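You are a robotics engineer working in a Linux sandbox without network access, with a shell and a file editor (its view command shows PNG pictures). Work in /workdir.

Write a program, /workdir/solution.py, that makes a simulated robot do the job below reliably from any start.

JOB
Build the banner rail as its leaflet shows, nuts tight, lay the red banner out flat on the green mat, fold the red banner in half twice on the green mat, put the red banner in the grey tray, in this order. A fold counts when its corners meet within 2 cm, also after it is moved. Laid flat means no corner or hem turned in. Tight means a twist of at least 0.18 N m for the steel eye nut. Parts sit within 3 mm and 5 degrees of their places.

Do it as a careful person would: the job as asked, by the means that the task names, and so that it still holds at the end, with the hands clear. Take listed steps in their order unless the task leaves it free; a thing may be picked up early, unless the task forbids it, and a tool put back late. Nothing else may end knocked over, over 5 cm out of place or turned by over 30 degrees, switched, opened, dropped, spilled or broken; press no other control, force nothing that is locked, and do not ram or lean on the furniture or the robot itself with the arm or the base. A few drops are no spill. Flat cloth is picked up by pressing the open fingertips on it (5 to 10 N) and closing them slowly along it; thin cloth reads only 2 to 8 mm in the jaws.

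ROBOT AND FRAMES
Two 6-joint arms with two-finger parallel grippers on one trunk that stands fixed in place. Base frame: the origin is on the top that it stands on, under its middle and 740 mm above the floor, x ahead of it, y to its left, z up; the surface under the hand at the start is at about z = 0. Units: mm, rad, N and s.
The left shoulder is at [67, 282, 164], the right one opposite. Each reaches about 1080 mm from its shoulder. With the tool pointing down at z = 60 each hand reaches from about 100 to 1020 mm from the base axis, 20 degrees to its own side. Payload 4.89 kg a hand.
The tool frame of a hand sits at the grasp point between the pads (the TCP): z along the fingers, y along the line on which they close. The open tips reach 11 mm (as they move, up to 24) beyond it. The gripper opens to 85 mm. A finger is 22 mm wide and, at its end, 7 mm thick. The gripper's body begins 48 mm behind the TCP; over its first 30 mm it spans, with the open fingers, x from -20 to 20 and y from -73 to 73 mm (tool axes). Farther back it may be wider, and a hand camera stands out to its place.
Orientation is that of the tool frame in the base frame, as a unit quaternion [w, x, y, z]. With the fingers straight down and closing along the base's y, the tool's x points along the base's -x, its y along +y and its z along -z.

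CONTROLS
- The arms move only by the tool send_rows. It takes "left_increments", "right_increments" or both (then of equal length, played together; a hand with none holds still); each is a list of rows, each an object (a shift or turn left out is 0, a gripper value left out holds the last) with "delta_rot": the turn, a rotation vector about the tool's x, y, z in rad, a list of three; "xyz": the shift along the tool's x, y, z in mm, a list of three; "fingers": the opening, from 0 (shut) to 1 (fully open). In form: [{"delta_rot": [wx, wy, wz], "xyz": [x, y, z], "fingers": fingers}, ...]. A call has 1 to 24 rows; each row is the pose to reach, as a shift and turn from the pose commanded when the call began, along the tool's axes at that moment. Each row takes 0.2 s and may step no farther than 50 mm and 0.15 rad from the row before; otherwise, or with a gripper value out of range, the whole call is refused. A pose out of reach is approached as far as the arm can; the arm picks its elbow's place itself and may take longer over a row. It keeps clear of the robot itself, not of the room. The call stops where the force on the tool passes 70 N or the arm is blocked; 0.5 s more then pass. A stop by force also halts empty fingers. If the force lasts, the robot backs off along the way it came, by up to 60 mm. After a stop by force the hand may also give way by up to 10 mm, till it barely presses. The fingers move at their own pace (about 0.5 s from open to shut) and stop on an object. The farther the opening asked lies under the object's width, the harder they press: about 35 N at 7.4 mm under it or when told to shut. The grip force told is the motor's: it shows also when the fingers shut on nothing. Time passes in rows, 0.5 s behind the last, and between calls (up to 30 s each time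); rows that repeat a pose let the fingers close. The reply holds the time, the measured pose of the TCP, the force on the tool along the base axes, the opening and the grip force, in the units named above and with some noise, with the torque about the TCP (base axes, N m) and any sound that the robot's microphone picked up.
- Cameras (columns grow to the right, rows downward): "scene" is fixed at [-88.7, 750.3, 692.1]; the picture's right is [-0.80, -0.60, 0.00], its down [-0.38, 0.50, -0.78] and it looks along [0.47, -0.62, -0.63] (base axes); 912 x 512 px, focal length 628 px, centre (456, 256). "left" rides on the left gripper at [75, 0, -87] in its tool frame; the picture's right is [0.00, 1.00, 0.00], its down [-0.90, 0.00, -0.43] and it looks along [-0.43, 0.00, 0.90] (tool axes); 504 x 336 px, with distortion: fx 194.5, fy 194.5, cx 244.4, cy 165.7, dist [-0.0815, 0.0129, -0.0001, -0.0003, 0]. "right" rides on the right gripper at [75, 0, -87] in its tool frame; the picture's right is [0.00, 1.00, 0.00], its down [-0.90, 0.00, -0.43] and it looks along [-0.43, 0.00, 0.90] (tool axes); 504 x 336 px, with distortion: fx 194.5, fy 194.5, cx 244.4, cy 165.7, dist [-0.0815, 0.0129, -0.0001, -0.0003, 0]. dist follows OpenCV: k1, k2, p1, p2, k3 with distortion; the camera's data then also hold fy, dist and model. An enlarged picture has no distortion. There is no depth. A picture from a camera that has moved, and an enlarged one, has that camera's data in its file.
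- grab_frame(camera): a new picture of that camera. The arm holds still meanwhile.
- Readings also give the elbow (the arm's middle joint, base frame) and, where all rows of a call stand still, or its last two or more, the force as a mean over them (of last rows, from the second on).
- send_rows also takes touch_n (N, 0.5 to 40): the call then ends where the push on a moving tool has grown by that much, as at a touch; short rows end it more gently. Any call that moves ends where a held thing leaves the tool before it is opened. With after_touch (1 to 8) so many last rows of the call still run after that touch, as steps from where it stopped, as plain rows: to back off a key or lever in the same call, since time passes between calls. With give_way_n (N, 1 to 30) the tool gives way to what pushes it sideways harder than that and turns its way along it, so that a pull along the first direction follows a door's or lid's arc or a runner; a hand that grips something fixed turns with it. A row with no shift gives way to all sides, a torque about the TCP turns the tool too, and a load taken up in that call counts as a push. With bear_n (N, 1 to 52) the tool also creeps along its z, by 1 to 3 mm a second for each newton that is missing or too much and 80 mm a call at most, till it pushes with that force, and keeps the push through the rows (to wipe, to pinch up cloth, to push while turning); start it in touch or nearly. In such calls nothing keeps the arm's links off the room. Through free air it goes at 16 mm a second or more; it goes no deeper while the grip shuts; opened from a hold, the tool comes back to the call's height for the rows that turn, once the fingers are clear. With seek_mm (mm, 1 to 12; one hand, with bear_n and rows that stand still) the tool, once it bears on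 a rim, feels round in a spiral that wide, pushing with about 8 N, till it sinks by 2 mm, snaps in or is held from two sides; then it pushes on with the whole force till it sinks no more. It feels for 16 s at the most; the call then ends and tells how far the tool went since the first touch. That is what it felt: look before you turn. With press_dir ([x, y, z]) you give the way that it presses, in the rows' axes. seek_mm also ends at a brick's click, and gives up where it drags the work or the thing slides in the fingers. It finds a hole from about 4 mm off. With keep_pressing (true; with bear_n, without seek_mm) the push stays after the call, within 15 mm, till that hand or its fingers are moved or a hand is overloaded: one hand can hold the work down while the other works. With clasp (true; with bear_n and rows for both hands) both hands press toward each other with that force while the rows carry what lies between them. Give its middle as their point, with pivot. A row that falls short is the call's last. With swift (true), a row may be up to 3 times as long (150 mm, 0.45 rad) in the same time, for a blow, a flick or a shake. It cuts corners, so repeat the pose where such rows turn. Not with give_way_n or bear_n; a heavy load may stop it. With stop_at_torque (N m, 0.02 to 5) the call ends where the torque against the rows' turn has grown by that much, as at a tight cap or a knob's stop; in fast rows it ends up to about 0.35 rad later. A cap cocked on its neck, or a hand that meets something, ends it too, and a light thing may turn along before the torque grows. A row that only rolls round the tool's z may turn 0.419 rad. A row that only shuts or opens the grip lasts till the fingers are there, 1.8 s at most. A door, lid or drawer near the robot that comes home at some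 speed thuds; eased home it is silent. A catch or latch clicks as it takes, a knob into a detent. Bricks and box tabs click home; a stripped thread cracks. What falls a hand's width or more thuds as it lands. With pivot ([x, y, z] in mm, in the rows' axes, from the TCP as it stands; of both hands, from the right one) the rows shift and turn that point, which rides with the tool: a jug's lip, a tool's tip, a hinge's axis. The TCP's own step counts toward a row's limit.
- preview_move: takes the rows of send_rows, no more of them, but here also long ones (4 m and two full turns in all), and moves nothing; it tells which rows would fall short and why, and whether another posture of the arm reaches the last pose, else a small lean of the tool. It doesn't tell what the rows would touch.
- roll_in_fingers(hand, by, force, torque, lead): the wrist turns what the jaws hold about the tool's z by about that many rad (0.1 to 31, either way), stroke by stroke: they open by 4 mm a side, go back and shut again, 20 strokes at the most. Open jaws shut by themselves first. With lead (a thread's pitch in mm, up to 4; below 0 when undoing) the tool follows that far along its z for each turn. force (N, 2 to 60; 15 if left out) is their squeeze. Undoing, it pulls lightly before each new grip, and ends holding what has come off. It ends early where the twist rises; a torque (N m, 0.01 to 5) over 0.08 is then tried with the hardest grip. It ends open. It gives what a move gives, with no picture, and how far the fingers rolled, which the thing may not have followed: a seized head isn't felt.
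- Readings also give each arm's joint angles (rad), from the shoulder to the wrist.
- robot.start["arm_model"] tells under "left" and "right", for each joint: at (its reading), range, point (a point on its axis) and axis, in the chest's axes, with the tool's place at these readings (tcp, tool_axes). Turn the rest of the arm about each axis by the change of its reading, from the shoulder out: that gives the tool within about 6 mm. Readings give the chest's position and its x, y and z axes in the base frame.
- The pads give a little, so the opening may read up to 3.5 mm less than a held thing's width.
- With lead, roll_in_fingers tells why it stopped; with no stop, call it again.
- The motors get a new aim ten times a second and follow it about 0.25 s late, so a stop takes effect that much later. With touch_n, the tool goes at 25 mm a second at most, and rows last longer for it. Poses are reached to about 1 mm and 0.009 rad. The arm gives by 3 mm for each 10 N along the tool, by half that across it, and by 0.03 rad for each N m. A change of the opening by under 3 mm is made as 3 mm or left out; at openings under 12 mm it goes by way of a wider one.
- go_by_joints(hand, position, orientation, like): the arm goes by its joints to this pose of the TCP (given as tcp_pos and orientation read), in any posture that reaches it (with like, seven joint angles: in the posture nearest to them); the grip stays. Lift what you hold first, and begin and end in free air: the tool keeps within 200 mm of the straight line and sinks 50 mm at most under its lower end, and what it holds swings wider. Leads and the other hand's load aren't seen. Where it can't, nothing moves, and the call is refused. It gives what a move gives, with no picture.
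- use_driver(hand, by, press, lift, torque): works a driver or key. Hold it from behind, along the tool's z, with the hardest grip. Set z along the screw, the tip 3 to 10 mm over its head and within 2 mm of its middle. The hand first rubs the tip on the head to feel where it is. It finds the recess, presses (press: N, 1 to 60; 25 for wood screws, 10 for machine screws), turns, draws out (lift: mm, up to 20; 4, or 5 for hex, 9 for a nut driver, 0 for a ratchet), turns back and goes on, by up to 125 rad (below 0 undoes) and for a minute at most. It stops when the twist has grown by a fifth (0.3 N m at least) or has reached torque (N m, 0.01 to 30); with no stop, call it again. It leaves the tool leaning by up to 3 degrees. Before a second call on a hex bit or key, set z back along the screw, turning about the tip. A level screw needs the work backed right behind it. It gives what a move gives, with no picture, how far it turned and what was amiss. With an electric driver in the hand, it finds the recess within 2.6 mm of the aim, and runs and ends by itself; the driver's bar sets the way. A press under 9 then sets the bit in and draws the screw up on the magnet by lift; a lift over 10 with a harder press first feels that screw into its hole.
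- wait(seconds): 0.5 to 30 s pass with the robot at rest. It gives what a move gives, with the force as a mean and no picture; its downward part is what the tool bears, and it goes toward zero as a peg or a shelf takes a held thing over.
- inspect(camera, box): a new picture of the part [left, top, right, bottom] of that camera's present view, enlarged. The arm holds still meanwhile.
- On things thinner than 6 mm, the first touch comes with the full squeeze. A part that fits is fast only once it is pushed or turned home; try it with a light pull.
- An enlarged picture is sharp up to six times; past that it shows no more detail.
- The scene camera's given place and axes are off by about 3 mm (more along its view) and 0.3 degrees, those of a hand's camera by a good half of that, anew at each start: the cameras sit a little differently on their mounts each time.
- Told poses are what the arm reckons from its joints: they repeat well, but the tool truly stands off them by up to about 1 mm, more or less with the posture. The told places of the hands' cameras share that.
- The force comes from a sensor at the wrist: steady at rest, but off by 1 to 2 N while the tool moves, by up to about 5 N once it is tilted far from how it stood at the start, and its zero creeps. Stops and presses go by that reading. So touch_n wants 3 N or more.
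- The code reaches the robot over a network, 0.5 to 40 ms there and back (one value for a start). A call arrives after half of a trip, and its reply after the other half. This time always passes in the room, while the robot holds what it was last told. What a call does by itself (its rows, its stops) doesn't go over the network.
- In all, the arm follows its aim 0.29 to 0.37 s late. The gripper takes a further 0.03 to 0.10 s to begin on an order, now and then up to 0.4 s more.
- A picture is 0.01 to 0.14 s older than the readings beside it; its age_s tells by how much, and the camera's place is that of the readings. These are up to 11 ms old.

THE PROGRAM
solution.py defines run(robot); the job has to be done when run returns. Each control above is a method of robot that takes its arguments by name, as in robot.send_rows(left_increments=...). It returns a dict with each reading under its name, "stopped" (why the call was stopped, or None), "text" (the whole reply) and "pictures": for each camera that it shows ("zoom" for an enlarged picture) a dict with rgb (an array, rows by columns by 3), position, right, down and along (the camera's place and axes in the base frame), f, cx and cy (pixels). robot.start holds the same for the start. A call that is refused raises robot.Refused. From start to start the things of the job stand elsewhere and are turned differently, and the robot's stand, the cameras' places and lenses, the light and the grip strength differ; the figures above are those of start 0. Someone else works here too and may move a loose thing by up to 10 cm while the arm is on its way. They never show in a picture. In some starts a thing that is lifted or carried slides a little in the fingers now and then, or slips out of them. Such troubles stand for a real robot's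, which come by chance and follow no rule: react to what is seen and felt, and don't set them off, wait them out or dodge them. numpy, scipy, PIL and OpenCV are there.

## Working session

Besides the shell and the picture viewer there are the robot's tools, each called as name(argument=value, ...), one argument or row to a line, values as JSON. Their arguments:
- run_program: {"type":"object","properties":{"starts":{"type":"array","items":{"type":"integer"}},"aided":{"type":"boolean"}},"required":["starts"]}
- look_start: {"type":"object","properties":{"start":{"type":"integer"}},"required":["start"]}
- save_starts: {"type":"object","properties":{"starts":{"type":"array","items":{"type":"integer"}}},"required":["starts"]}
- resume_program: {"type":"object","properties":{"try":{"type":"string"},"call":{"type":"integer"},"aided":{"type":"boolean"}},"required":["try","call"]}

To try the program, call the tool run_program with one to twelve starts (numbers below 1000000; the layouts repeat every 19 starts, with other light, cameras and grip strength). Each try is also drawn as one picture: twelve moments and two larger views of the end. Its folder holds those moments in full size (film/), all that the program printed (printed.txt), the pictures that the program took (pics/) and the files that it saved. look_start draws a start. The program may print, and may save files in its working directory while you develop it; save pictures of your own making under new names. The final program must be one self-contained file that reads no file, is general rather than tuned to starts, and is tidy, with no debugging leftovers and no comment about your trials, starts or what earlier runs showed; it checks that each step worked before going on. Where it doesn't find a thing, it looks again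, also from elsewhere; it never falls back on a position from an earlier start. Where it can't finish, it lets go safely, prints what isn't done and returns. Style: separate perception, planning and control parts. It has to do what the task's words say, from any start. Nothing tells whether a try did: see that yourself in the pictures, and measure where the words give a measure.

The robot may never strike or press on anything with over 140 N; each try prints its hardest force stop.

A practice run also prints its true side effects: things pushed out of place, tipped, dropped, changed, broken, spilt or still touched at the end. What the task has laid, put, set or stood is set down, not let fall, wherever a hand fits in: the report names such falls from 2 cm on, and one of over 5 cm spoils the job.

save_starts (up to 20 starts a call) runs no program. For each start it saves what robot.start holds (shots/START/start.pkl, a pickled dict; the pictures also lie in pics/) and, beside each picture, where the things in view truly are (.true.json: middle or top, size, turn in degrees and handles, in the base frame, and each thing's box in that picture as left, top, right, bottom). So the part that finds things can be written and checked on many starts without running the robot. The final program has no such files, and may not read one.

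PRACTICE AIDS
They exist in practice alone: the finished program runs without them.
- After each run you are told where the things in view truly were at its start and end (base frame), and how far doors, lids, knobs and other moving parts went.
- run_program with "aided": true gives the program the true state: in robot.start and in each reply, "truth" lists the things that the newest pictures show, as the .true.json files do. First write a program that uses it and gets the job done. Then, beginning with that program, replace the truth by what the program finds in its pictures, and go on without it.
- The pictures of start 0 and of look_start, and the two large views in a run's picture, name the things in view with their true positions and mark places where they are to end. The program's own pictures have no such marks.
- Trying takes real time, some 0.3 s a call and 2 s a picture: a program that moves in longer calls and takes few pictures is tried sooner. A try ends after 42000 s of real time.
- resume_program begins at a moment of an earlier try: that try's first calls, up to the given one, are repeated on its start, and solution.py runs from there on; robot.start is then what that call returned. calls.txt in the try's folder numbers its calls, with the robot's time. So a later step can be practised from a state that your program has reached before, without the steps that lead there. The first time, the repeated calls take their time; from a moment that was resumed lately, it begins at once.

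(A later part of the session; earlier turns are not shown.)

```bash
cd /workdir && cat src/10_geometry.py src/20_vision.py src/50_arms.py src/52_eyes.py
```

```text
import math
from collections import namedtuple

import cv2
import numpy as np
from scipy import ndimage, optimize
from scipy.spatial.transform import Rotation

# ======================================================================================
# Geometry
# ======================================================================================

UP = np.array([0.0, 0.0, 1.0])
TOOL_DOWN = np.diag([-1.0, 1.0, -1.0])
HANDS = ("left", "right")


class Failed(Exception):
    """A step of the job cannot be completed."""


class Mishap(Exception):
    """An attempt went wrong; another one may succeed."""


def vec(*values):
    return np.array(values, float)


def unit(v):
    v = np.asarray(v, float)
    return v / max(np.linalg.norm(v), 1e-9)


def norm(v):
    return float(np.linalg.norm(v))


def at_height(p, z):
    return vec(p[0], p[1], z)


def heading(v):
    return math.atan2(v[1], v[0])


def direction(angle):
    return vec(math.cos(angle), math.sin(angle))


def across(v):
    return vec(-v[1], v[0])


def wrap(angle, period=2 * math.pi):
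    return (angle + period / 2) % period - period / 2


def turn(rotvec):
    return Rotation.from_rotvec(rotvec).as_matrix()


def rotvec_of(matrix):
    return Rotation.from_matrix(matrix).as_rotvec()


def tool(yaw=0.0, pitch=0.0):
    """Tool axes, fingers down. The camera faces along yaw; pitch > 0 leans the hand that way."""
    return turn([0, 0, yaw]) @ turn([0, pitch, 0]) @ TOOL_DOWN


def other(hand):
    return "right" if hand == "left" else "left"


# The arms: base axes, the side on which the wrist is set off, and link lengths.
ARM_BASE = {"left": vec(60, 420), "right": vec(60, -420)}
WRIST_SIDE = {"left": -1.0, "right": 1.0}
WRIST_OFFSET, WRIST_TO_TCP = 133.0, 242.0


def finger_reach(opening):
    """How far the fingertips stand beyond the TCP."""
    return 24.0 - 13.0 * (opening / 85.0) ** 2.5


def arm_heading(hand, position, axes=TOOL_DOWN):
    """The direction in which the arm's plane points when its hand has this pose."""
    wrist = (position - WRIST_TO_TCP * axes[:, 2])[:2] - ARM_BASE[hand]
    return heading(wrist) - WRIST_SIDE[hand] * math.asin(min(1.0, WRIST_OFFSET / norm(wrist)))


def split_yaw(axes):
    """Returns yaw and lean (a rotation vector) with axes = Rz(yaw) turn(lean) TOOL_DOWN."""
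    _, _, z, w = Rotation.from_matrix(axes @ TOOL_DOWN).as_quat()
    yaw = wrap(2 * math.atan2(z, w))
    return yaw, rotvec_of(turn([0, 0, -yaw]) @ axes @ TOOL_DOWN)


def wrist_roll(hand, position, axes):
    return wrap(split_yaw(axes)[0] - arm_heading(hand, position, axes))


def swing_path(hand, start, end, count=12):
    """Poses between two poses that circle the arm's base and keep the wrist within its range."""
    ends = []
    for p, r in (start, end):
        offset = p[:2] - ARM_BASE[hand]
        bearing = wrap(heading(offset) + WRIST_SIDE[hand] * 0.6) - WRIST_SIDE[hand] * 0.6
        facing = bearing + wrap(arm_heading(hand, p, r) - bearing)
        ends.append(np.r_[bearing, norm(offset), p[2], facing + wrist_roll(hand, p, r), split_yaw(r)[1]])
    poses = []
    for k in range(1, count + 1):
        v = ends[0] + (ends[1] - ends[0]) * k / count
        poses.append((at_height(ARM_BASE[hand] + v[1] * direction(v[0]), v[2]),
                      turn([0, 0, v[3]]) @ turn(v[4:]) @ TOOL_DOWN))
    return poses


def leveled(axes):
    return tool(split_yaw(axes)[0])

# ======================================================================================
# Perception: cameras, top views and outline fitting
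# ======================================================================================

FINGER_LINE = 0.13
TABLE_WARMTH, WARMTH_SPAN = 0.43, 0.48


def hue(rgb):
    """About 0 for grey and for the table, below -0.5 for the mat, above 0.3 for the banner."""
    logs = np.log(rgb.astype(np.float32) + 4)
    return logs[..., 0] + logs[..., 2] - 2 * logs[..., 1]


def warmth(rgb):
    logs = np.log(rgb.astype(np.float32) + 4)
    return logs[..., 0] - logs[..., 2]


def lightness(rgb):
    return np.log(rgb.astype(np.float32).mean(-1) + 4)


def disc(radius):
    size = 2 * max(1, int(round(radius))) + 1
    return cv2.getStructuringElement(cv2.MORPH_ELLIPSE, (size, size))


def morph(mask, operation, radius):
    return cv2.morphologyEx(mask.astype(np.uint8), operation, disc(radius)) > 0


def largest(mask):
    labels, count = ndimage.label(mask)
    return labels == 1 + np.bincount(labels.ravel(), minlength=2)[1:].argmax() if count else mask


def hull(mask):
    filled = np.zeros(mask.shape, np.uint8)
    if mask.any():
        cv2.fillConvexPoly(filled, cv2.convexHull(np.argwhere(mask)[:, ::-1].astype(np.int32)), 1)
    return filled > 0


class View:
    """A picture with its camera; mount corrects the told camera pose (shift, turn; camera axes)."""

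    def __init__(self, picture, mount=np.zeros(6)):
        self.picture = picture
        self.rgb = np.asarray(picture["rgb"])[:, :, :3]
        told = np.array([picture["right"], picture["down"], picture["along"]], float).T
        self.eye = np.array(picture["position"], float) + told @ mount[:3]
        self.axes = told @ turn(mount[3:])
        self.focal = vec(picture["f"], picture.get("fy", picture["f"]))
        self.centre = vec(picture["cx"], picture["cy"]) - 0.5
        self.radial = np.array(picture.get("dist", [0, 0]), float)[:2]
        self.tensors = {}

    def project(self, points):
        local = (np.asarray(points, float) - self.eye) @ self.axes
        xy = local[..., :2] / np.maximum(local[..., 2:], 1.0)
        r2 = np.minimum((xy ** 2).sum(-1, keepdims=True), 9.0)
        return xy * (1 + self.radial[0] * r2 + self.radial[1] * r2 ** 2) * self.focal + self.centre

    def scale(self, point):
        """Pixels to a millimetre at this point."""
        return self.focal[0] / max(1.0, (np.asarray(point, float) - self.eye) @ self.axes[:, 2])

    def shows(self, pixels, margin=1.0):
        """Which pixels lie in the picture and above the hand's own fingers."""
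        height, width = self.rgb.shape[:2]
        bottom = min(height - 1, self.centre[1] + FINGER_LINE * self.focal[1])
        return ((pixels[..., 0] >= margin) & (pixels[..., 0] <= width - 1 - margin)
                & (pixels[..., 1] >= margin) & (pixels[..., 1] <= bottom - margin))

    def edge_strength(self, pixels, normals, blur):
        """How clearly (0 to 1) the picture has an edge across the normals at these pixels."""
        blur = round(blur, 1)
        if blur not in self.tensors:
            image = np.log(self.rgb.astype(np.float32) + 25.0)
            gx, gy = (ndimage.gaussian_filter(image, (blur, blur, 0), order=order) * (2.5 * blur)
                      for order in ((0, 1, 0), (1, 0, 0)))
            self.tensors[blur] = [(a * b).mean(2) for a, b in ((gx, gx), (gx, gy), (gy, gy))]
        where = [pixels[..., 1], pixels[..., 0]]
        xx, xy, yy = (ndimage.map_coordinates(t, where, order=1) for t in self.tensors[blur])
        nx, ny = normals[..., 0], normals[..., 1]
        over = np.maximum(xx * nx * nx + 2 * xy * nx * ny + yy * ny * ny, 0)
        strength = np.maximum(np.sqrt(over) - np.sqrt(np.maximum(xx + yy - over, 0)), 0)
        return strength / (strength + 0.15)


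class Plan:
    """A picture laid out on a level plane; columns run along angle, rows across it."""

    def __init__(self, view, centre, half, z, pitch, angle=0.0):
        self.view, self.z, self.pitch = view, z, pitch
        self.basis = np.array([direction(angle), across(direction(angle))])
        count = np.round(np.ones(2) * half / pitch).astype(int)
        self.origin = np.asarray(centre[:2], float) - (count * pitch) @ self.basis
        self.xy = self.point(np.stack(np.meshgrid(*(np.arange(2 * n + 1) for n in count)), -1))
        pixels = view.project(np.dstack([self.xy, np.full(self.xy.shape[:2], z)])).astype(np.float32)
        shrink = pitch * view.scale(at_height(centre, z))
        source = cv2.GaussianBlur(view.rgb, (0, 0), 0.4 * shrink) if shrink > 1.5 else view.rgb
        self.rgb = cv2.remap(source, pixels[..., 0], pixels[..., 1], cv2.INTER_LINEAR,
                             borderMode=cv2.BORDER_REPLICATE)
        self.seen = view.shows(pixels)

    def colours(self):
        """Hue, greyness (0 on the table, 1 on grey things) and lightness over that of the table."""
        rgb = cv2.GaussianBlur(self.rgb, (0, 0), 0.7)
        hues, warm, light = hue(rgb), warmth(rgb), lightness(rgb)
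        table = self.seen & (np.abs(hues) < 0.2) & (np.abs(warm - TABLE_WARMTH) < 0.2)
        if table.sum() < 200:
            return hues, (TABLE_WARMTH - warm) / WARMTH_SPAN, light - np.median(light)
        return (hues - np.median(hues[table]), (np.median(warm[table]) - warm) / WARMTH_SPAN,
                light - np.median(light[table]))

    def point(self, pixels):
        return self.origin + (np.asarray(pixels, float) * self.pitch) @ self.basis

    def pixel(self, points):
        return (np.asarray(points, float)[..., :2] - self.origin) @ self.basis.T / self.pitch

    def cast(self, points):
        """The pixels at which points above or below the plane appear."""
        rays = np.asarray(points, float) - self.view.eye
        ground = self.view.eye + rays * (self.z - self.view.eye[2]) / rays[..., 2:]
        return np.round(self.pixel(ground)).astype(np.int32)


def arc(centre, u, v, angles):
    """Points and tangents of a circle spanned by the radii u and v."""
    c, s = np.cos(angles)[:, None], np.sin(angles)[:, None]
    return np.hstack([centre + c * u + s * v, (c * v - s * u) / norm(u)])


def line(a, b, gap=1.0):
    shares = np.linspace(0.05, 0.95, max(2, int(norm(b - a) / gap)))[:, None]
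    return np.hstack([a + shares * (b - a), np.tile(unit(b - a), (len(shares), 1))])


def circle(centre, axis, radius, gap=1.0):
    u = unit(np.cross(axis, vec(0.3, 0.9, 0.1))) * radius
    return arc(centre, u, np.cross(axis, u), np.linspace(0, 2 * math.pi, int(6.3 * radius / gap), endpoint=False))


def cylinder(eye, foot, top, radius, bore=0.0, gap=1.0):
    """The visible edges of a cylinder, as points with tangents."""
    near, far = (top, foot) if (eye - top) @ (top - foot) > (eye - foot) @ (foot - top) else (foot, top)
    axis = unit(near - far)
    side = unit(np.cross(axis, eye - near)) * radius
    front = np.cross(side, axis)
    half = np.linspace(-1.5, 1.5, int(3 * radius / gap))
    slant = norm(np.cross(axis, unit(eye - near)))
    edges = [circle(near, axis, radius, gap), arc(far, front, side, half)]
    edges += [line(far + s, near + s, gap / max(slant, 0.05)) for s in (side, -side)]
    if bore and slant < 0.97:
        edges.append(circle(near, axis, bore, gap))
    return np.vstack(edges)


def outline_score(view, edges, blur, shifts=np.zeros((1, 2))):
    """The mean edge strength along the edges, for each level shift of them."""
    middle = edges[:, :3].mean(0)
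    pixels = view.project(edges[:, :3])
    run = view.project(edges[:, :3] + 0.2 * edges[:, 3:]) - pixels
    normals = run[:, ::-1] * (1, -1) / np.maximum(np.linalg.norm(run, axis=1, keepdims=True), 1e-6)
    moves = view.project(middle + np.pad(shifts, ((0, 0), (0, 1)))) - view.project(middle)
    blur = max(0.9, blur * view.scale(middle))
    return view.edge_strength(pixels + moves[:, None], normals, blur).mean(1)


class Sighting:
    """Where a thing was seen: its place on the table, its heading and how well the outline fitted."""

    def __init__(self, xy, angle, score=1.0, kind="", floor=0.0):
        self.xy, self.angle, self.score, self.kind, self.floor = np.asarray(xy, float), angle, score, kind, floor


def fit_outline(view, shape, xy, reach, angles=(0.0,), blur=0.8):
    """Searches round xy, and over the angles, for the pose at which shape(eye, xy, angle) fits best."""
    ticks = np.arange(-reach, reach + 0.01, 1.3 * blur)
    shifts = np.stack(np.meshgrid(ticks, ticks), -1).reshape(-1, 2)
    leads = []
    for angle in angles:
        scores = outline_score(view, shape(view.eye, xy, angle)[::2], blur, shifts)
        leads.append((scores.max(), *(xy + shifts[scores.argmax()]), angle))
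    free = 3 if len(angles) > 1 else 2
    best = None
    for lead in sorted(leads, reverse=True)[:3]:
        pose = np.array(lead[1:])
        for width in (blur, 0.25):
            def misfit(change):
                x, y, angle = pose + np.pad(change, (0, 3 - free))
                return -outline_score(view, shape(view.eye, vec(x, y), angle), width)[0]
            steps = np.vstack([np.zeros(free), np.diag(vec(1, 1, 0.07)[:free] * width)])
            found = optimize.minimize(misfit, steps[0], method="Nelder-Mead",
                                      options={"initial_simplex": steps, "xatol": 0.02, "fatol": 1e-3, "maxfev": 70})
            pose[:free] += found.x
        if best is None or -found.fun > best.score:
            best = Sighting(pose[:2], pose[2], -found.fun)
    return best


def peak(scores):
    """The column and row of the highest score, to a fraction of a pixel."""
    row, column = np.unravel_index(scores[1:-1, 1:-1].argmax(), np.array(scores.shape) - 2)
    place = []
    for first, (a, b, c) in ((column, scores[row + 1, column:column + 3]), (row, scores[row:row + 3, column + 1])):
        place.append(first + 1 + np.clip((a - c) / (2 * min(a - 2 * b + c, -1e-9)), -1, 1))
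    return np.array(place)


def calibrate_mount(pictures, spot):
    """The camera mount error that makes pictures of one patterned spot agree, and their disagreement."""
    def pattern(view, half):
        grey = np.log(Plan(view, spot, half, spot[2], 0.2).rgb.astype(np.float32).sum(2) + 30)
        return cv2.GaussianBlur(grey, (0, 0), 1.5) - cv2.GaussianBlur(grey, (0, 0), 6)

    def misfit(values):
        mount, point = values[:6], at_height(values[6:], spot[2])
        views = [View(picture, mount) for picture in pictures]
        errors = [(view.project(point) - pixel) / view.scale(point) / 0.15 for view, pixel in zip(views, pixels)]
        return np.r_[np.ravel(errors), mount[:3] / 2.0, mount[3:] / 0.003]

    told = [View(picture) for picture in pictures]
    template, pixels = pattern(told[0], 15), []
    for view in told:
        shift = peak(cv2.matchTemplate(pattern(view, 24), template, cv2.TM_CCOEFF_NORMED)) * 0.2 - 9
        pixels.append(view.project(spot + at_height(shift, 0)))
    found = optimize.least_squares(misfit, np.r_[np.zeros(6), spot[:2]], x_scale=[1, 1, 1, 0.003, 0.003, 0.003, 1, 1])
    return found.x[:6], 0.15 * np.abs(found.fun[:-6]).max()

# ======================================================================================
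# Control: the two arms
# ======================================================================================

class Arms:
    """Moves the hands to poses in the base frame and keeps the newest readings."""

    ROWS = 24
    GIVE = 0.4  # mm for each newton along the tool

    def __init__(self, robot):
        self.robot = robot
        self.state = robot.start
        self.leaflet = None
        self.aim = {hand: (self.position(hand), self.axes(hand)) for hand in HANDS}

    def call(self, control, **arguments):
        reply = getattr(self.robot, control)(**arguments)
        if "left_tcp_pos" in reply:
            self.state = reply
        return reply

    def position(self, hand):
        return np.array(self.state[hand + "_tcp_pos"], float)

    def axes(self, hand):
        w, x, y, z = self.state[hand + "_orientation"]
        return Rotation.from_quat([x, y, z, w]).as_matrix()

    def width(self, hand):
        return float(self.state[hand + "_width"])

    def force(self, hand):
        return np.array(self.state.get(hand + "_mean force", self.state[hand + "_ft_force"]), float)

    def joints(self, hand):
        return np.array(self.state[hand + "_joint angles"], float)

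    def rows(self, hand, poses):
        """The rows for poses (position, axes, opening or None), counted from the commanded pose."""
        p0, r0 = self.aim[hand]
        return [{"xyz": (r0.T @ (p - p0)).tolist(), "delta_rot": rotvec_of(r0.T @ r).tolist(),
                 **({} if opening is None else {"fingers": float(np.clip(opening / 85.0, 0, 1))})}
                for p, r, opening in poses]

    def note_aim(self, hand, asked, stopped, pressing):
        """Keeps track of the commanded pose, which stops and presses move away from the pose asked."""
        (p, r), force = (self.position(hand), self.axes(hand)), self.force(hand)
        if stopped or norm(p - asked[0]) > 2.5 + self.GIVE * norm(force) + 100 * pressing:
            asked = (p, r)
        if pressing:
            self.aim[hand] = (asked[0] + r[:, 2] * ((p - self.GIVE * force - asked[0]) @ r[:, 2]), asked[1])
        else:
            trust = 0.25 * (norm(force) < 2.5)
            self.aim[hand] = (asked[0] + trust * (p - asked[0]), asked[1] @ turn(trust * rotvec_of(asked[1].T @ r)))

    def play(self, tracks, **options):
        """Runs equally long lists of (position, axes, opening or None), one pose a row."""
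        for first in range(0, len(next(iter(tracks.values()))), self.ROWS):
            parts = {hand: poses[first:first + self.ROWS] for hand, poses in tracks.items()}
            reply = self.call("send_rows", **{hand + "_increments": self.rows(hand, poses)
                                              for hand, poses in parts.items()}, **options)
            for hand, poses in parts.items():
                self.note_aim(hand, poses[-1], reply["stopped"], "bear_n" in options)
            if reply["stopped"] or any(norm(self.aim[hand][0] - poses[-1][0]) > 2 for hand, poses in parts.items()):
                break
        return reply

    def follow(self, stages, step=48.0, swing=0.145, **options):
        """Passes through stages, each {hand: (position, axes, opening)}; None keeps a value."""
        hands = [hand for hand in HANDS if any(hand in stage for stage in stages)]
        now = dict(self.aim)
        tracks = {hand: [] for hand in hands}
        for stage in stages:
            legs = {}
            for hand in hands:
                p0, r0 = now[hand]
                p, r, opening = (tuple(stage.get(hand, ())) + (None,) * 3)[:3]
                now[hand] = (p0 if p is None else np.asarray(p, float), r0 if r is None else r)
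                legs[hand] = (p0, r0, now[hand][0] - p0, rotvec_of(r0.T @ now[hand][1]), opening)
            pace = stage.get("step", step)
            count = max([stage.get("rows", 1)] + [
                math.ceil(max(norm(leg[2]) / pace, norm(leg[3]) / swing) - 1e-6) for leg in legs.values()])
            for hand, (p0, r0, shift, rotation, opening) in legs.items():
                tracks[hand] += [(p0 + shift * k / count, r0 @ turn(rotation * k / count), opening)
                                 for k in range(1, count + 1)]
        if max([step] + [stage.get("step", 0) for stage in stages]) > 50 or swing > 0.15:
            options["swift"] = True
        return self.play(tracks, **options)

    def move(self, hand, position=None, axes=None, opening=None, **options):
        return self.follow([{hand: (position, axes, opening)}], **options)

    def shift(self, hand, offset, opening=None, **options):
        return self.move(hand, self.aim[hand][0] + offset, None, opening, **options)

    def roll(self, hand, angle, pace, **options):
        """Turns a hand about its own axis, by pace a row."""
        (p, r), count = self.aim[hand], max(2, math.ceil(abs(angle) / pace))
        return self.play({hand: [(p, r @ turn(UP * angle * k / count), None) for k in range(1, count + 1)]}, **options)

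    def route(self, hand, goal, clearance):
        return plan_route(hand, self.aim[hand], goal, clearance, self.leaflet)

    def travel(self, goals, clearance=140.0, step=90.0, swing=0.3, opening=None):
        """Takes hands to {hand: (position, axes)} in arcs, no lower than clearance on the way."""
        routes = {hand: self.route(hand, goal, clearance) for hand, goal in goals.items()}
        costs = {hand: np.cumsum([0.0] + [
            max(norm(b[0] - a[0]) / step, norm(rotvec_of(a[1].T @ b[1])) / swing, 1e-4)
            for a, b in zip(route, route[1:])]) for hand, route in routes.items()}
        count = math.ceil(max(cost[-1] for cost in costs.values()) + 0.8)
        shares = np.cumsum([0.6] + [1.0] * (count - 2) + [0.6])[:count]
        tracks = {}
        for hand, route in routes.items():
            marks = np.interp(shares / shares[-1] * costs[hand][-1], costs[hand], np.arange(len(route)))
            tracks[hand] = []
            for mark in marks:
                k = min(int(mark), len(route) - 2)
                (p0, r0), (p1, r1), part = route[k], route[k + 1], mark - k
                tracks[hand].append((p0 + (p1 - p0) * part, r0 @ turn(rotvec_of(r0.T @ r1) * part), opening))
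        self.play(tracks, **({"swift": True} if step > 48 or swing > 0.145 else {}))
        for hand, goal in goals.items():
            self.expect_at(hand, goal[0])

    def expect_at(self, hand, position, tolerance=10.0):
        if norm(self.position(hand) - position) > tolerance:
            raise Mishap(f"the {hand} hand did not get where it was sent")

    def can_follow(self, hand, poses):
        rows = self.rows(hand, [(p, r, None) for p, r in poses])
        return self.call("preview_move", **{hand + "_increments": rows})["text"].startswith("every row")

# ======================================================================================
# Control: looking round
# ======================================================================================

class Eyes:
    """Takes pictures with the hand cameras."""

    def __init__(self, arms):
        self.arms = arms
        self.mount = {hand: np.zeros(6) for hand in HANDS}
        self.sample = {hand: (self.whole(hand), arms.position(hand), arms.axes(hand)) for hand in HANDS}

    def whole(self, hand):
        return View(self.arms.call("grab_frame", camera=hand)["pictures"][hand], self.mount[hand])

    def pixels_of(self, hand, points):
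        """Where points lie in the hand camera's present view."""
        view, position, axes = self.sample[hand]
        return view.project((points - self.arms.position(hand)) @ self.arms.axes(hand) @ axes.T + position)

    def enlarge(self, hand, points):
        pixels = self.pixels_of(hand, np.array(points, float))
        size = np.array(self.sample[hand][0].rgb.shape[1::-1])
        low = np.clip(pixels.min(0), 0, size - 40)
        high = np.clip(pixels.max(0), low + 30, size)
        picture = self.arms.call("inspect", camera=hand, box=[*low.tolist(), *high.tolist()])["pictures"]["zoom"]
        return View(picture, self.mount[hand])

    def area(self, hand, centre, half, z=0.0):
        return self.enlarge(hand, [at_height(centre + half * vec(i, j), z) for i in (-1, 1) for j in (-1, 1)])

    def spot(self, hand, point, radius):
        return self.enlarge(hand, circle(point, UP, radius, radius / 2)[:, :3])


PART_RADII = {"flat spacer": 9.0, "tipped spacer": 11.0, "lying nut": 20.0, "standing nut": 15.0}


class Scene:
    """What has been seen on the table; posts are the tops of mounted nuts, missed the grasps that failed."""

    def __init__(self):
        self.mat = self.rail = self.strip = self.leaflet = self.tray = self.overview = None
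        self.parts, self.posts, self.missed = [], [], []

    def floor_at(self, xy):
        return MAT_TOP if self.mat.outside(xy) < 0 else 0.0

    def covered(self):
        """The ground that the rail in its cradle and the loose strip take up."""
        boxes = [Box(self.rail.xy, self.rail.angle, RAIL_SIZE + (16, 16))] if self.rail else []
        return boxes + ([Box(self.strip.xy, self.strip.angle, STRIP_SIZE)] if self.strip else [])

    def hand_room(self, position, axes):
        """How far the body of a hand stays from the leaflet, the finished rail, the tray's rim and the table."""
        points = position + HAND_CORNERS @ axes.T
        gaps = [leaflet_clearance(self.leaflet, position, axes), points[:, 2].min() - MAT_TOP]
        for thing, size, height in ((self.rail, RAIL_SIZE + 16, 85.0), (self.tray, vec(330, 230), 40.0)):
            if thing:
                gaps.append(np.maximum(Box(thing.xy, thing.angle, size).outside(points), points[:, 2] - height).min())
        return min(gaps)

    def rail_is_clear_of(self, part):
        return self.rail is None or self.rail.outside(part.xy) > 0

    def room_at(self, points, wanted):
        """How far the points are from all things but the wanted one."""
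        gaps = [box.outside(points).min() for box in self.covered() if norm(box.xy - wanted.xy) > 10]
        gaps += [np.linalg.norm(points[:, :2] - part.xy, axis=1).min() - PART_RADII[part.kind]
                 for part in self.parts if norm(part.xy - wanted.xy) > 15]
        return min(gaps, default=100.0)

    def forget(self, xy):
        self.parts = [part for part in self.parts if norm(part.xy - xy) > 22]

    def note(self, part):
        self.forget(part.xy)
        self.parts.append(part)

    def free_spot(self, size):
        """A bare box on the mat, as near to the rail as can be; its long side lies across the mat."""
        plan = Plan(self.overview, self.mat.xy, MAT_SIZE / 2, MAT_TOP, 3.0, self.mat.angle)
        taken = plan.xy[morph(plan.colours()[0] > 0.2, cv2.MORPH_OPEN, 1)]
        taken = np.vstack([taken.reshape(-1, 2)] + [part.xy for part in self.parts])
        spots = []
        for along in np.arange(-220, 221, 20):
            for side in (0, 40, -40, 80, -80) if size[0] < 150 else (0,):
                box = Box(self.mat.point(along, side), self.mat.angle - math.pi / 2, size)
                room = min([30.0, *box.outside(taken)])
                reach = min(reach_margin(hand, at_height(box.xy, 30), TOOL_DOWN) for hand in HANDS)
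                spots.append((norm(box.xy - self.rail.xy) - 20 * room - 5 * min(reach, 40), box))
        return min(spots, key=lambda spot: spot[0])[1]
```

```bash
cd /workdir && cat src/24_find.py src/40_grasps.py dev/hooks.py dev/cl.py dev/r1.py dev/st.py dev/build.sh
```

```text
class Box:
    """A level rectangle: centre, heading of its long side and size."""

    def __init__(self, xy, angle, size):
        self.xy, self.angle, self.size = np.asarray(xy, float), angle, np.asarray(size, float)
        self.basis = np.array([direction(angle), across(direction(angle))])

    def point(self, along, side=0.0):
        return self.xy + vec(along, side) @ self.basis

    def local(self, points):
        return (np.asarray(points, float)[..., :2] - self.xy) @ self.basis.T

    def outside(self, points):
        """How far the points lie outside; below 0 within."""
        return (np.abs(self.local(points)) - self.size / 2).max(-1)


def box_round(plan, mask):
    (x, y), size, degrees = cv2.minAreaRect(np.argwhere(mask)[:, ::-1].astype(np.float32))
    angle = heading(plan.basis[0]) + math.radians(degrees) + (math.pi / 2 if size[0] < size[1] else 0)
    return Box(plan.point((x, y)), wrap(angle, math.pi), (vec(max(size), min(size)) + 1) * plan.pitch)


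def find_mat(views):
    plans = [Plan(view, vec(380, 0), vec(450, 700), MAT_TOP, 2.0) for view in views]
    green = np.any([plan.seen & (plan.colours()[0] < -0.4) for plan in plans], 0)
    green = largest(morph(morph(green, cv2.MORPH_CLOSE, 2), cv2.MORPH_OPEN, 3))
    if green.any():
        box = box_round(plans[0], green)
        if np.abs(box.size - MAT_SIZE).max() < 25:
            return Box(box.xy, wrap(box.angle - math.pi / 2, math.pi) + math.pi / 2, MAT_SIZE)
    return None


def find_leaflet(view, mat):
    """The ground under the leaflet's stand, which rises from the box's near side; None if unseen."""
    plan = Plan(view, mat.xy + vec(250, 250), vec(200, 400), 0.0, 2.0)
    hues, grey, light = plan.colours()
    paper = morph(plan.seen & (grey > 0.5) & (light > 0.2) & (np.abs(hues) < 0.3), cv2.MORPH_CLOSE, 4)
    paper = largest(morph(paper, cv2.MORPH_OPEN, 11))
    rows = np.flatnonzero(paper.any(1))
    if len(rows) < 60:
        return None
    front = plan.point(np.c_[paper.argmax(1)[rows], rows])
    front = front[front[:, 0] < np.percentile(front[:, 0], 30) + 15]
    dx, dy, x, y = cv2.fitLine(front.astype(np.float32), cv2.DIST_L1, 0, 0.01, 0.01).ravel()
    edge = Box((x, y), wrap(math.atan2(dy, dx) - math.pi / 2, math.pi) + math.pi / 2, (0, 0))
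    span = edge.local(front)[:, 0]
    return Box(edge.point((span.max() + span.min()) / 2, -LEAFLET_DEPTH / 2), edge.angle,
               (np.ptp(span) + 20, LEAFLET_DEPTH))


def find_bar(views, z, size, bright):
    """The best match for a long grey bar, bright or dark, whose top lies at this height."""
    pitch, total, count = 2.5, 0.0, 0.0
    for view in views:
        plan = Plan(view, vec(330, 150), 560, z, pitch)
        hues, grey, light = plan.colours()
        match = np.clip(2.5 * grey - 0.9, 0, 1) * (np.abs(hues) < 0.3) * ((light > 0.22) == bright)
        total, count = total + match * plan.seen, count + plan.seen
    image = np.where(count > 0, total / np.maximum(count, 1), 0.5).astype(np.float32)
    middle, (length, width) = image.shape[0] // 2, np.round(size / pitch).astype(int)
    best = (0.0, None)
    for degrees in np.arange(-90, 90, 1.5):
        spin = cv2.getRotationMatrix2D((middle, middle), degrees, 1)
        turned = cv2.warpAffine(image, spin, image.shape)
        flank, gap = cv2.blur(turned, (length + 1, 3)), width // 2 + 5
        scores = cv2.blur(turned, (length + 1, width | 1)) - np.maximum(np.roll(flank, gap, 0), np.roll(flank, -gap, 0))
        if scores.max() > best[0]:
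            xy = plan.point(cv2.invertAffineTransform(spin) @ np.r_[peak(scores), 1])
            best = (scores.max(), Box(xy, math.radians(degrees), size))
    return best[1] if best[0] > 0.5 else None


def find_specks(view, centre, half, covered, posts):
    """Places of small things that stand out from the table or the mat, clear of covered boxes and of posts."""
    plan = Plan(view, centre, half, 6.0, 1.0)
    hues, grey, light = plan.colours()
    mat, table = hues < -0.4, (np.abs(hues) < 0.25) & (np.abs(grey) < 0.3)
    ground = morph(plan.seen & (mat | table), cv2.MORPH_OPEN, 4)
    banner = morph(morph(hues > 0.35, cv2.MORPH_OPEN, 4), cv2.MORPH_DILATE, 8)
    inside = morph(hull(ground), cv2.MORPH_ERODE, 3) & ~banner
    for box in covered:
        inside &= box.outside(plan.xy) > 0
    for base in ARM_BASE.values():
        inside &= np.linalg.norm(plan.xy - base, axis=-1) > 85
    for top in posts:
        shadow = np.zeros(inside.shape, np.uint8)
        cv2.line(shadow, *map(tuple, plan.cast([at_height(top, RAIL_TOP), top]).tolist()), 1, 44)
        inside &= shadow == 0
    odd = morph(inside & (grey > 0.35) & (np.abs(hues) < 0.3), cv2.MORPH_OPEN, 1)
    labels, _ = ndimage.label(morph(odd, cv2.MORPH_CLOSE, 4))
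    specks = []
    for index, window in enumerate(ndimage.find_objects(labels), 1):
        pixels = np.argwhere(labels[window] == index)[:, ::-1] + (window[1].start, window[0].start)
        size = sorted(cv2.minAreaRect(pixels.astype(np.float32))[1])
        if len(pixels) > 70 and size[0] > 7 and 12 < size[1] < 60:
            specks.append(plan.point(pixels.mean(0)))
    return specks


def shade_round(view, point, radius):
    """The median greyness and lightness (over that of the table) on a level circle round a point."""
    plan = Plan(view, point, 45, point[2], 0.5)
    _, grey, light = plan.colours()
    ring = np.abs(np.linalg.norm(plan.xy - point[:2], axis=-1) - radius) < 0.8
    return float(np.median(grey[ring])), float(np.median(light[ring]))


def is_white(view, part):
    top = at_height(part.xy, part.floor + (SPACER_HEIGHT if part.kind == "flat spacer" else 2 * SPACER_RADIUS))
    grey, light = shade_round(view, top, 6.0 if part.kind == "flat spacer" else 2.5)
    return grey > 0.4 and light > 0.35


PART_PERIODS = {"flat spacer": 0.0, "tipped spacer": math.pi, "lying nut": 2 * math.pi, "standing nut": math.pi}


def fit_part(view, xy, floor, reach=14.0):
    """The spacer or nut whose silhouette and outline best explain what lies near xy, or None."""
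    plan = Plan(view, xy, reach + 32, floor + 8, 0.6)
    hues, grey, _ = plan.colours()
    odd = (np.clip(2 * grey - 0.3, 0, 1) * np.clip((0.55 - np.abs(hues)) / 0.2, 0, 1) * plan.seen).astype(np.float32)
    evidence, cut = 1.4 * odd - 0.4, int(reach / plan.pitch)
    found = []
    for kind, period in PART_PERIODS.items():
        leads = []
        for angle in np.arange(0, period + 0.01, 0.15):
            pattern = part_silhouette(plan, kind, xy, angle, floor)[cut:-cut, cut:-cut]
            scores = cv2.matchTemplate(evidence, pattern, cv2.TM_CCORR) / math.sqrt(pattern.sum() * 400) * plan.pitch
            leads.append((scores.max(), angle, *(xy + (peak(scores) - cut) * plan.pitch)))
        cover, angle, x, y = max(leads)
        angles = angle + vec(-0.15, 0, 0.15) if period else (0.0,)
        seen = fit_outline(view, part_outline(kind, floor), vec(x, y), 2.5, angles, 0.8)
        seen.kind, seen.floor = kind, floor
        if seen.score > 0.25 and cover > 0.2 and ("nut" in kind or is_white(view, seen)):
            found.append((seen.score + 0.5 * cover, seen))
    return max(found, key=lambda entry: entry[0])[1] if found else None

# ======================================================================================
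# Planning: routes, and grasps for the rigid parts
# ======================================================================================

HAND_CORNERS = np.array([(x, s * y, z) for s in (-1, 1) for x, y, z in (
    (20, 73, -48), (-20, 73, -48), (100, 25, -70), (45, 45, -110), (-45, 45, -110))], float)

# A way to hold a part: where along it and how high, the hand's turn to it, the width there, the
# opening with which the fingers come down, and how far their tips stay above the floor.
Hold = namedtuple("Hold", "offset height turn width opening tips")
HOLDS = {"strip": [Hold(0, 7, 0, 28, 42, 2)],
         "flat spacer": [Hold(0, 7, 0, 18, 30, 2)],
         "tipped spacer": [Hold(0, 7, 0, 18, 30, 2)],
         "lying nut": [Hold(-16.5, 12, 0, 22, 31, 2), Hold(10, 6, 0, 28.6, 37, 1.2), Hold(1, 4, math.pi / 2, 40, 48, 0.6)],
         "standing nut": [Hold(0, EYE_HEIGHT, 0, 6, 24, 17)]}


def fingertip_corners(opening):
    return np.array([(x, s * (opening / 2 + y), finger_reach(opening))
                     for s in (-1, 1) for x in (-11, 0, 11) for y in (0, 7)], float)


def leaflet_clearance(leaflet, position, axes, opening=50.0):
    """How far the hand stays from the leaflet's slope."""
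    if leaflet is None:
        return 100.0
    points = position + np.vstack([HAND_CORNERS, fingertip_corners(opening)]) @ axes.T
    along, side = leaflet.local(points).T
    slope = LEAFLET_SLOPE * np.minimum(LEAFLET_DEPTH / 2 - side, LEAFLET_DEPTH)
    over = (points[:, 2] - slope) / math.hypot(1, LEAFLET_SLOPE)
    return float(np.maximum(over, np.abs(along) - leaflet.size[0] / 2).min())


def plan_route(hand, start, goal, clearance, leaflet):
    """Poses from start to goal: up and away from the other arm's base, round the own one, and down."""
    ends = []
    for p, r in (start, goal):
        away = p[:2] - ARM_BASE[other(hand)]
        gate = ARM_BASE[other(hand)] + unit(away) * max(norm(away), 230.0)
        ends.append((at_height(gate if p[2] < clearance else p, max(p[2], clearance)), r))
    swing = [ends[0]] + swing_path(hand, *ends)
    lifted = [(p + UP * 1.7 * max(0.0, 25 - leaflet_clearance(leaflet, p, r)), r) for p, r in swing]
    return [start] + lifted + [goal]


def leaned(axes, towards, angle):
    return turn(at_height(across(direction(towards)), 0) * angle) @ axes


def reach_margin(hand, position, axes):
    """How far a pose lies within the ring round the arm's base in which the wrist can be."""
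    radius = norm((position - WRIST_TO_TCP * axes[:, 2])[:2] - ARM_BASE[hand])
    return min(radius - 268.0, 903.0 - radius)


class Grasp:
    """A way to take a part: yaw is the hand's heading before it leans by lean toward the heading towards."""

    def __init__(self, part, hold, hand, yaw, towards=0.0, lean=0.0):
        self.part, self.hold, self.hand, self.yaw, self.towards, self.lean = part, hold, hand, yaw, towards, lean
        self.axes = leaned(tool(yaw), towards, lean)
        corners = np.vstack([fingertip_corners(hold.opening), fingertip_corners(hold.width)]) @ self.axes.T
        aim = at_height(part.xy + hold.offset * direction(part.angle), part.floor + hold.height)
        back = (part.floor + hold.tips - corners[:, 2].min() - aim[2]) / self.axes[2, 2]
        self.position = aim + self.axes[:, 2] * back
        self.hover = self.position - 55 * self.axes[:, 2]

    def renewed(self, part):
        """The same grasp for a new sighting of the part."""
        turned = 0.0 if part.kind == "flat spacer" else wrap(part.angle - self.part.angle, math.pi)
        return Grasp(part, self.hold, self.hand, self.yaw + turned, self.towards + turned, self.lean)

    def is_plain(self):
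        return self.hand == "right" and self.lean == 0 and self.hold is HOLDS[self.part.kind][0]

    def resembles(self, grasp):
        return (self.hand == grasp.hand and norm(self.position - grasp.position) < 8
                and abs(math.sin(self.yaw - grasp.yaw)) < 0.3)


def grasp_cost(grasp, scene):
    tips = grasp.position + fingertip_corners(grasp.hold.opening) @ grasp.axes.T
    room = scene.room_at(tips, grasp.part)
    body = grasp.position + HAND_CORNERS @ grasp.axes.T
    crowded = max(0.0, 130.0 - np.linalg.norm(body[:, :2] - ARM_BASE[other(grasp.hand)], axis=1).min())
    posts = [(post - grasp.position) @ grasp.axes for post in scene.posts]
    return (4 * grasp.lean + 2.6 * (grasp.hand == "left") + (not grasp.is_plain())
            + 1.5 * HOLDS[grasp.part.kind].index(grasp.hold)
            + 0.1 * abs(wrist_roll(grasp.hand, grasp.position, grasp.axes))
            + 0.3 * max(0.0, 6.0 - room) + 6 * (room < 0) + 0.01 * crowded
            + 6 * sum(abs(x) < 40 and abs(y) < 85 and z < -42 for x, y, z in posts)
            + 2 * sum(grasp.resembles(missed) for missed in scene.missed))


def leans_for(part, hand, yaw):
    """The leans (towards, angle) worth trying for a grasp."""
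    if part.kind == "tipped spacer":
        return [(yaw, 0.45), (yaw + math.pi, 0.45)]
    ways = [yaw, yaw + math.pi]
    if part.kind == "lying nut":
        ways += [heading(part.xy - ARM_BASE["left"]), heading(ARM_BASE[hand] - part.xy)]
    return [(0.0, 0.0)] + [(towards, lean) for towards in ways for lean in (0.2, 0.35, 0.5)
                           if lean < 0.4 or abs(math.sin(towards - yaw)) < 0.7]


def grasp_options(part, scene):
    """Grasps of a part that look reachable, the best first."""
    if part.kind == "flat spacer":
        yaws = heading(part.xy - ARM_BASE["left"]) + np.arange(12) * math.pi / 6
    else:
        yaws = part.angle + vec(0, math.pi)
    grasps = [Grasp(part, hold, hand, yaw, *lean) for hold in HOLDS[part.kind] for hand in HANDS
              for yaw in yaws + hold.turn for lean in leans_for(part, hand, yaw)]
    return sorted((grasp for grasp in grasps
                   if reach_margin(grasp.hand, grasp.position, grasp.axes) > 0
                   and abs(wrist_roll(grasp.hand, grasp.position, grasp.axes)) < 2.9
                   and leaflet_clearance(scene.leaflet, grasp.position, grasp.axes, grasp.hold.opening) > 6),
                  key=lambda grasp: grasp_cost(grasp, scene))

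import pickle, time, sys, traceback
T0 = time.time(); PICN = [0]; TRUTH = {}
def log(*a):
    with open('log.txt', 'a') as f: print(*a, file=f)
def _who(skip=()):
    f = sys._getframe(2); names = []
    while f and len(names) < 2:
        n = f.f_code.co_name
        if n not in ('call', 'roll', 'play', 'follow', 'move', 'shift', 'travel', 'enlarge', 'spot', 'area', 'whole', 'reach', '<lambda>', '<listcomp>', '<genexpr>', '<dictcomp>', '_call', '_w') : names.append(n)
        f = f.f_back
    return '<'.join(names)
def f1(v): return '(' + ','.join('%.1f' % x for x in v) + ')'
LIMIT = [520]
_call0 = Arms.call; CALLN = [0]
def _call(self, control, **k):
    CALLN[0] += 1
    if self.state['time_s'] > LIMIT[0]: raise SystemError('dev time limit')
    try: r = _call0(self, control, **k)
    except Exception as e:
        log(CALLN[0], 'REFUSED', _who(), control, str(e)[:200]); raise
    tr = r.get('truth') or []
    tr = tr['things'] if isinstance(tr, dict) else tr
    TRUTH['now'] = tr
    if control in ('grab_frame', 'inspect'):
        pic = dict(r['pictures']['zoom' if control == 'inspect' else k['camera']]); PICN[0] += 1
        pic['png'] = cv2.imencode('.png', np.asarray(pic.pop('rgb')))[1]
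        name = '%03d_%s' % (PICN[0], _who().split('<')[0])
        pickle.dump({'pic': pic, 'truth': tr, 'hand': k['camera'], 'mount': TRUTH.get('mount', {}).get(k['camera']), 'state': {a: b for a, b in self.state.items() if a not in ('pictures', 'truth', 'text', 'arm_model')}}, open(name + '.pkl', 'wb'))
        log(CALLN[0], '  pic', name)
    elif control == 'preview_move':
        if not r['text'].startswith('every'): log(CALLN[0], '  no', _who(), r['text'][:110].replace('\n', ' '))
    else:
        hs = [h for h in HANDS if h + '_increments' in k or k.get('hand') == h] or HANDS
        opt = ' '.join('%s=%.2g' % (a, b) for a, b in k.items() if isinstance(b, (int, float)) and a != 'swift')
        for key in r:
            if 'sound' in key and r[key]: log('   SOUND', r[key])
        s = (r['stopped'] or ''); s = s.split('): ')[-1][:45] if s else ''
        log(CALLN[0], r['time_s'], _who(), opt, *['%s%s F%s T%.2f j%.2f w%.1f' % (h[0], f1(r[h + '_tcp_pos']), f1(r.get(h + '_mean force', r[h + '_ft_force'])), r[h + '_ft_torque'][2], r[h + '_joint angles'][-1], r[h + '_width']) for h in hs], ('STOP ' + s) if s else '')
    return r
Arms.call = _call
_eyes0 = Eyes.__init__
def _eyes(self, arms):
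    _eyes0(self, arms); TRUTH['mount'] = self.mount
Eyes.__init__ = _eyes
def show(x):
    if isinstance(x, Sighting): return '[%s %s %.0f s%.2f]' % (x.kind, f1(x.xy), math.degrees(x.angle), x.score)
    if isinstance(x, Box): return '[box %s %.1f %s]' % (f1(x.xy), math.degrees(x.angle), f1(x.size))
    if isinstance(x, Grasp): return '[grasp %s %s o%.0f yaw%.2f lean%.2f>%.2f]' % (x.part.kind, x.hand, x.hold.offset, x.yaw, x.lean, x.towards)
    if isinstance(x, np.ndarray): return f1(x.ravel()[:12])
    if isinstance(x, (list, tuple)): return '(' + ' '.join(show(y) for y in x) + ')'
    if isinstance(x, float): return '%.2f' % x
    return str(x)[:150]
def trace(owner, *names):
    for name in names:
        def make(fn, name):
            def _w(*a, **k):
                r = fn(*a, **k); log('   =', name, show(r)); return r
            return _w
        if owner is None: globals()[name] = make(globals()[name], name)
        else: setattr(owner, name, make(getattr(owner, name), name))
def truths(*keys):
    log('   truth', *['%s%s/%s/%s' % (t['name'].split()[-1], f1(t.get('centre', t.get('top'))), t.get('yaw'), t.get('tilt')) for t in TRUTH.get('now', []) if any(k in t['name'] for k in keys)])
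def guarded(go):
    def run(robot):
        try: go(robot)
        except Exception: log(traceback.format_exc())
        log('real', time.time() - T0)
    return run

def print(*a, file=None):
    if file is None: log('   PRINT', *a)
    else: file.write(' '.join(map(str, a)) + '\n')

WIDE=[100,0,390,190]
def banner():
    for t in TRUTH.get('now', []):
        if t['name']=='red banner': return t
def corners(): return np.array(banner()['own_corners'],float)
def logc(tag):
    t=banner()
    if t: log('   C',tag,*[f1(c).replace('.0','') for c in t['own_corners']],'open',t['lies_open'],'top',t['top_z'])
def snap(arms,hand,box=WIDE):
    return arms.call('inspect',camera=hand,box=box)
def pinch(arms,spots,opening=50,force=7,n=4,floor=3.0,drift=None):
    tips=lambda r:-(fingertip_corners(opening)@r.T)[:,2].min()
    arms.follow([{h:(at_height(p,max(arms.aim[h][0][2],90)),) for h,(p,r) in spots.items()} if 0 else {h:(at_height(p,100),r,opening) for h,(p,r) in spots.items()},{h:(at_height(p,floor+tips(r)+12),) for h,(p,r) in spots.items()}],step=90,swing=0.3)
    tr={}
    for h in spots:
        p,r=arms.aim[h]; d=vec(0,0,0) if drift is None else drift[h]
        tr[h]=[(p,r,opening)]*5+[(p+d*k/n,r,opening*(1-k/n)) for k in range(1,n+1)]+[(p+d,r,0)]
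    arms.play(tr,bear_n=force)
    arms.follow([{h:(arms.position(h)+UP*25,) for h in spots}],step=13)
    return {h:arms.width(h)>0.4 for h in spots}
def release(arms,hs,opening=50):
    arms.follow([{h:(None,None,opening) for h in hs},{h:(arms.aim[h][0]+UP*70,) for h in hs}])
def view(arms,M):
    arms.follow([{h:(at_height(arms.aim[h][0],max(150,arms.aim[h][0][2])),) for h in HANDS}],step=100)
    arms.travel({'left':(vec(330,330,330),tool(0)),'right':(vec(M[0]-20,M[1],370),tool(0))},150,opening=85)
    snap(arms,'right'); logc('view')
CAM_AT=vec(75,0,-87); CAM_ALONG=vec(-0.43,0,0.903)
def aimcam(arms,h,P,dist,yaw,pitch):
    R=tool(yaw,pitch); arms.travel({h:(np.array(P,float)-R@unit(vec(-0.6,0,0.8))*0-R@unit(vec(-0.2,0,0.98))*dist-R@CAM_AT,R)},120)
def zoomat(arms,h,P,half):
    R=arms.axes(h); d=R.T@(np.array(P,float)-arms.position(h))-CAM_AT
    z=d@CAM_ALONG; u=244.4+194.5*d[1]/z; v=165.7+194.5*(d@vec(-0.903,0,-0.43))/z; w=194.5*half/z
    return snap(arms,h,[u-1.5*w,v-w,u+1.5*w,v+w])
def unpinch(arms,hs,opening=50,force=5,floor=3.0):
    tr={}
    for h in hs:
        p,r=arms.aim[h]
        tr[h]=[(p,r,None)]*4+[(p,r,opening*k/3) for k in (1,2,3)]+[(p,r,opening)]
    arms.play(tr,bear_n=force); logc('unpinched')
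    arms.follow([{h:(arms.position(h)+UP*70,) for h in hs}])
def drape(arms,A,B,go_dir,half,end,W=50,inset=14,lean=0.0,tilt=0.6,force=7):
    u=unit(A-B)
    R={'left':leaned(tool(heading(-u)),heading(u),lean),'right':leaned(tool(heading(u)),heading(-u),lean)}
    tip={'left':A-u*inset,'right':B+u*inset}
    pinch(arms,{h:(tip[h]-R[h][:2,2]*22,R[h]) for h in HANDS},W,force,n=3); logc('pinched')
    def both(x,z,t=0):
        out={}
        for h in HANDS:
            r=leaned(R[h],heading(go_dir),t); out[h]=(at_height(tip[h]+go_dir*x,z)-r[:,2]*24,r)
        return out
    arms.follow([both(0,60)],step=20); logc('tent')
    for h in HANDS: snap(arms,h,[60,0,440,250])
    arms.follow([both(0,half*0.8),both(end-half,half)],step=30); logc('hang'); arms.call('grab_frame',camera='scene')
    arms.follow([both(end-half-15,half-15),both(end-half*0.55,half*0.5,tilt/2),both(end-20,10,tilt)],step=30); logc('laid')
    arms.follow([{h:(None,None,18) for h in HANDS},{h:(arms.aim[h][0]-60*arms.aim[h][1][:,2],) for h in HANDS}])
trace(None,'fit_part','find_bar','find_mat','find_leaflet','calibrate_mount')
trace(Bench,'choose_grasp','lower')
trace(Scene,'free_spot')
trace(RailBuilder,'fit_strip','fit_spacer','fit_nut','look_at_stud','measure_strip')
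def go(robot):
    arms=Arms(robot); eyes=Eyes(arms); scene=Scene(); bench=Bench(arms,eyes,scene)
    bench.overview(); RailBuilder(arms,eyes,scene,bench).build(); log('DONE')
    arms.travel({'right':(at_height(scene.rail.xy,220),tool(math.pi/2))},200); eyes.area('right',scene.rail.xy,vec(160,60),40); truths('rail','strip','spacer','nut')
run=guarded(go)
import sys,glob,re
for R in sorted(glob.glob('/workdir/runs/%s_start*'%sys.argv[1]),key=lambda r:int(r.split('start')[1])):
    try: L=open(R+'/log.txt').read().splitlines()
    except Exception: continue
    out=[];t='0';n='0'
    for l in L:
        m=re.match(r'(\d+) ([\d.]+) ',l)
        if m: n,t=m.groups()
        if re.match(r'   = (fit_strip|fit_spacer|fit_nut|STEP)',l): out.append(l.split()[1].replace('fit_','')+'@'+t.split('.')[0])
        elif 'PRINT' in l: out.append('{%s:%s}'%(n,l.split('PRINT ')[1].replace('trying again: ','')[:60]))
        elif l.startswith(('DONE','real')): out.append(l[:9])
        elif re.match(r'[\w.]*(Error|Failed|Mishap|Refused)\b',l): out.append('!!'+n+' '+l[:150])
    print(R.split('start')[1],' '.join(out))
#!/bin/sh
cd /workdir; extra=""; for n in "$@"; do extra="$extra dev/$n.py"; done
cat src/*.py dev/hooks.py $extra > solution.py && python -c "import ast;ast.parse(open('solution.py').read())"
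```

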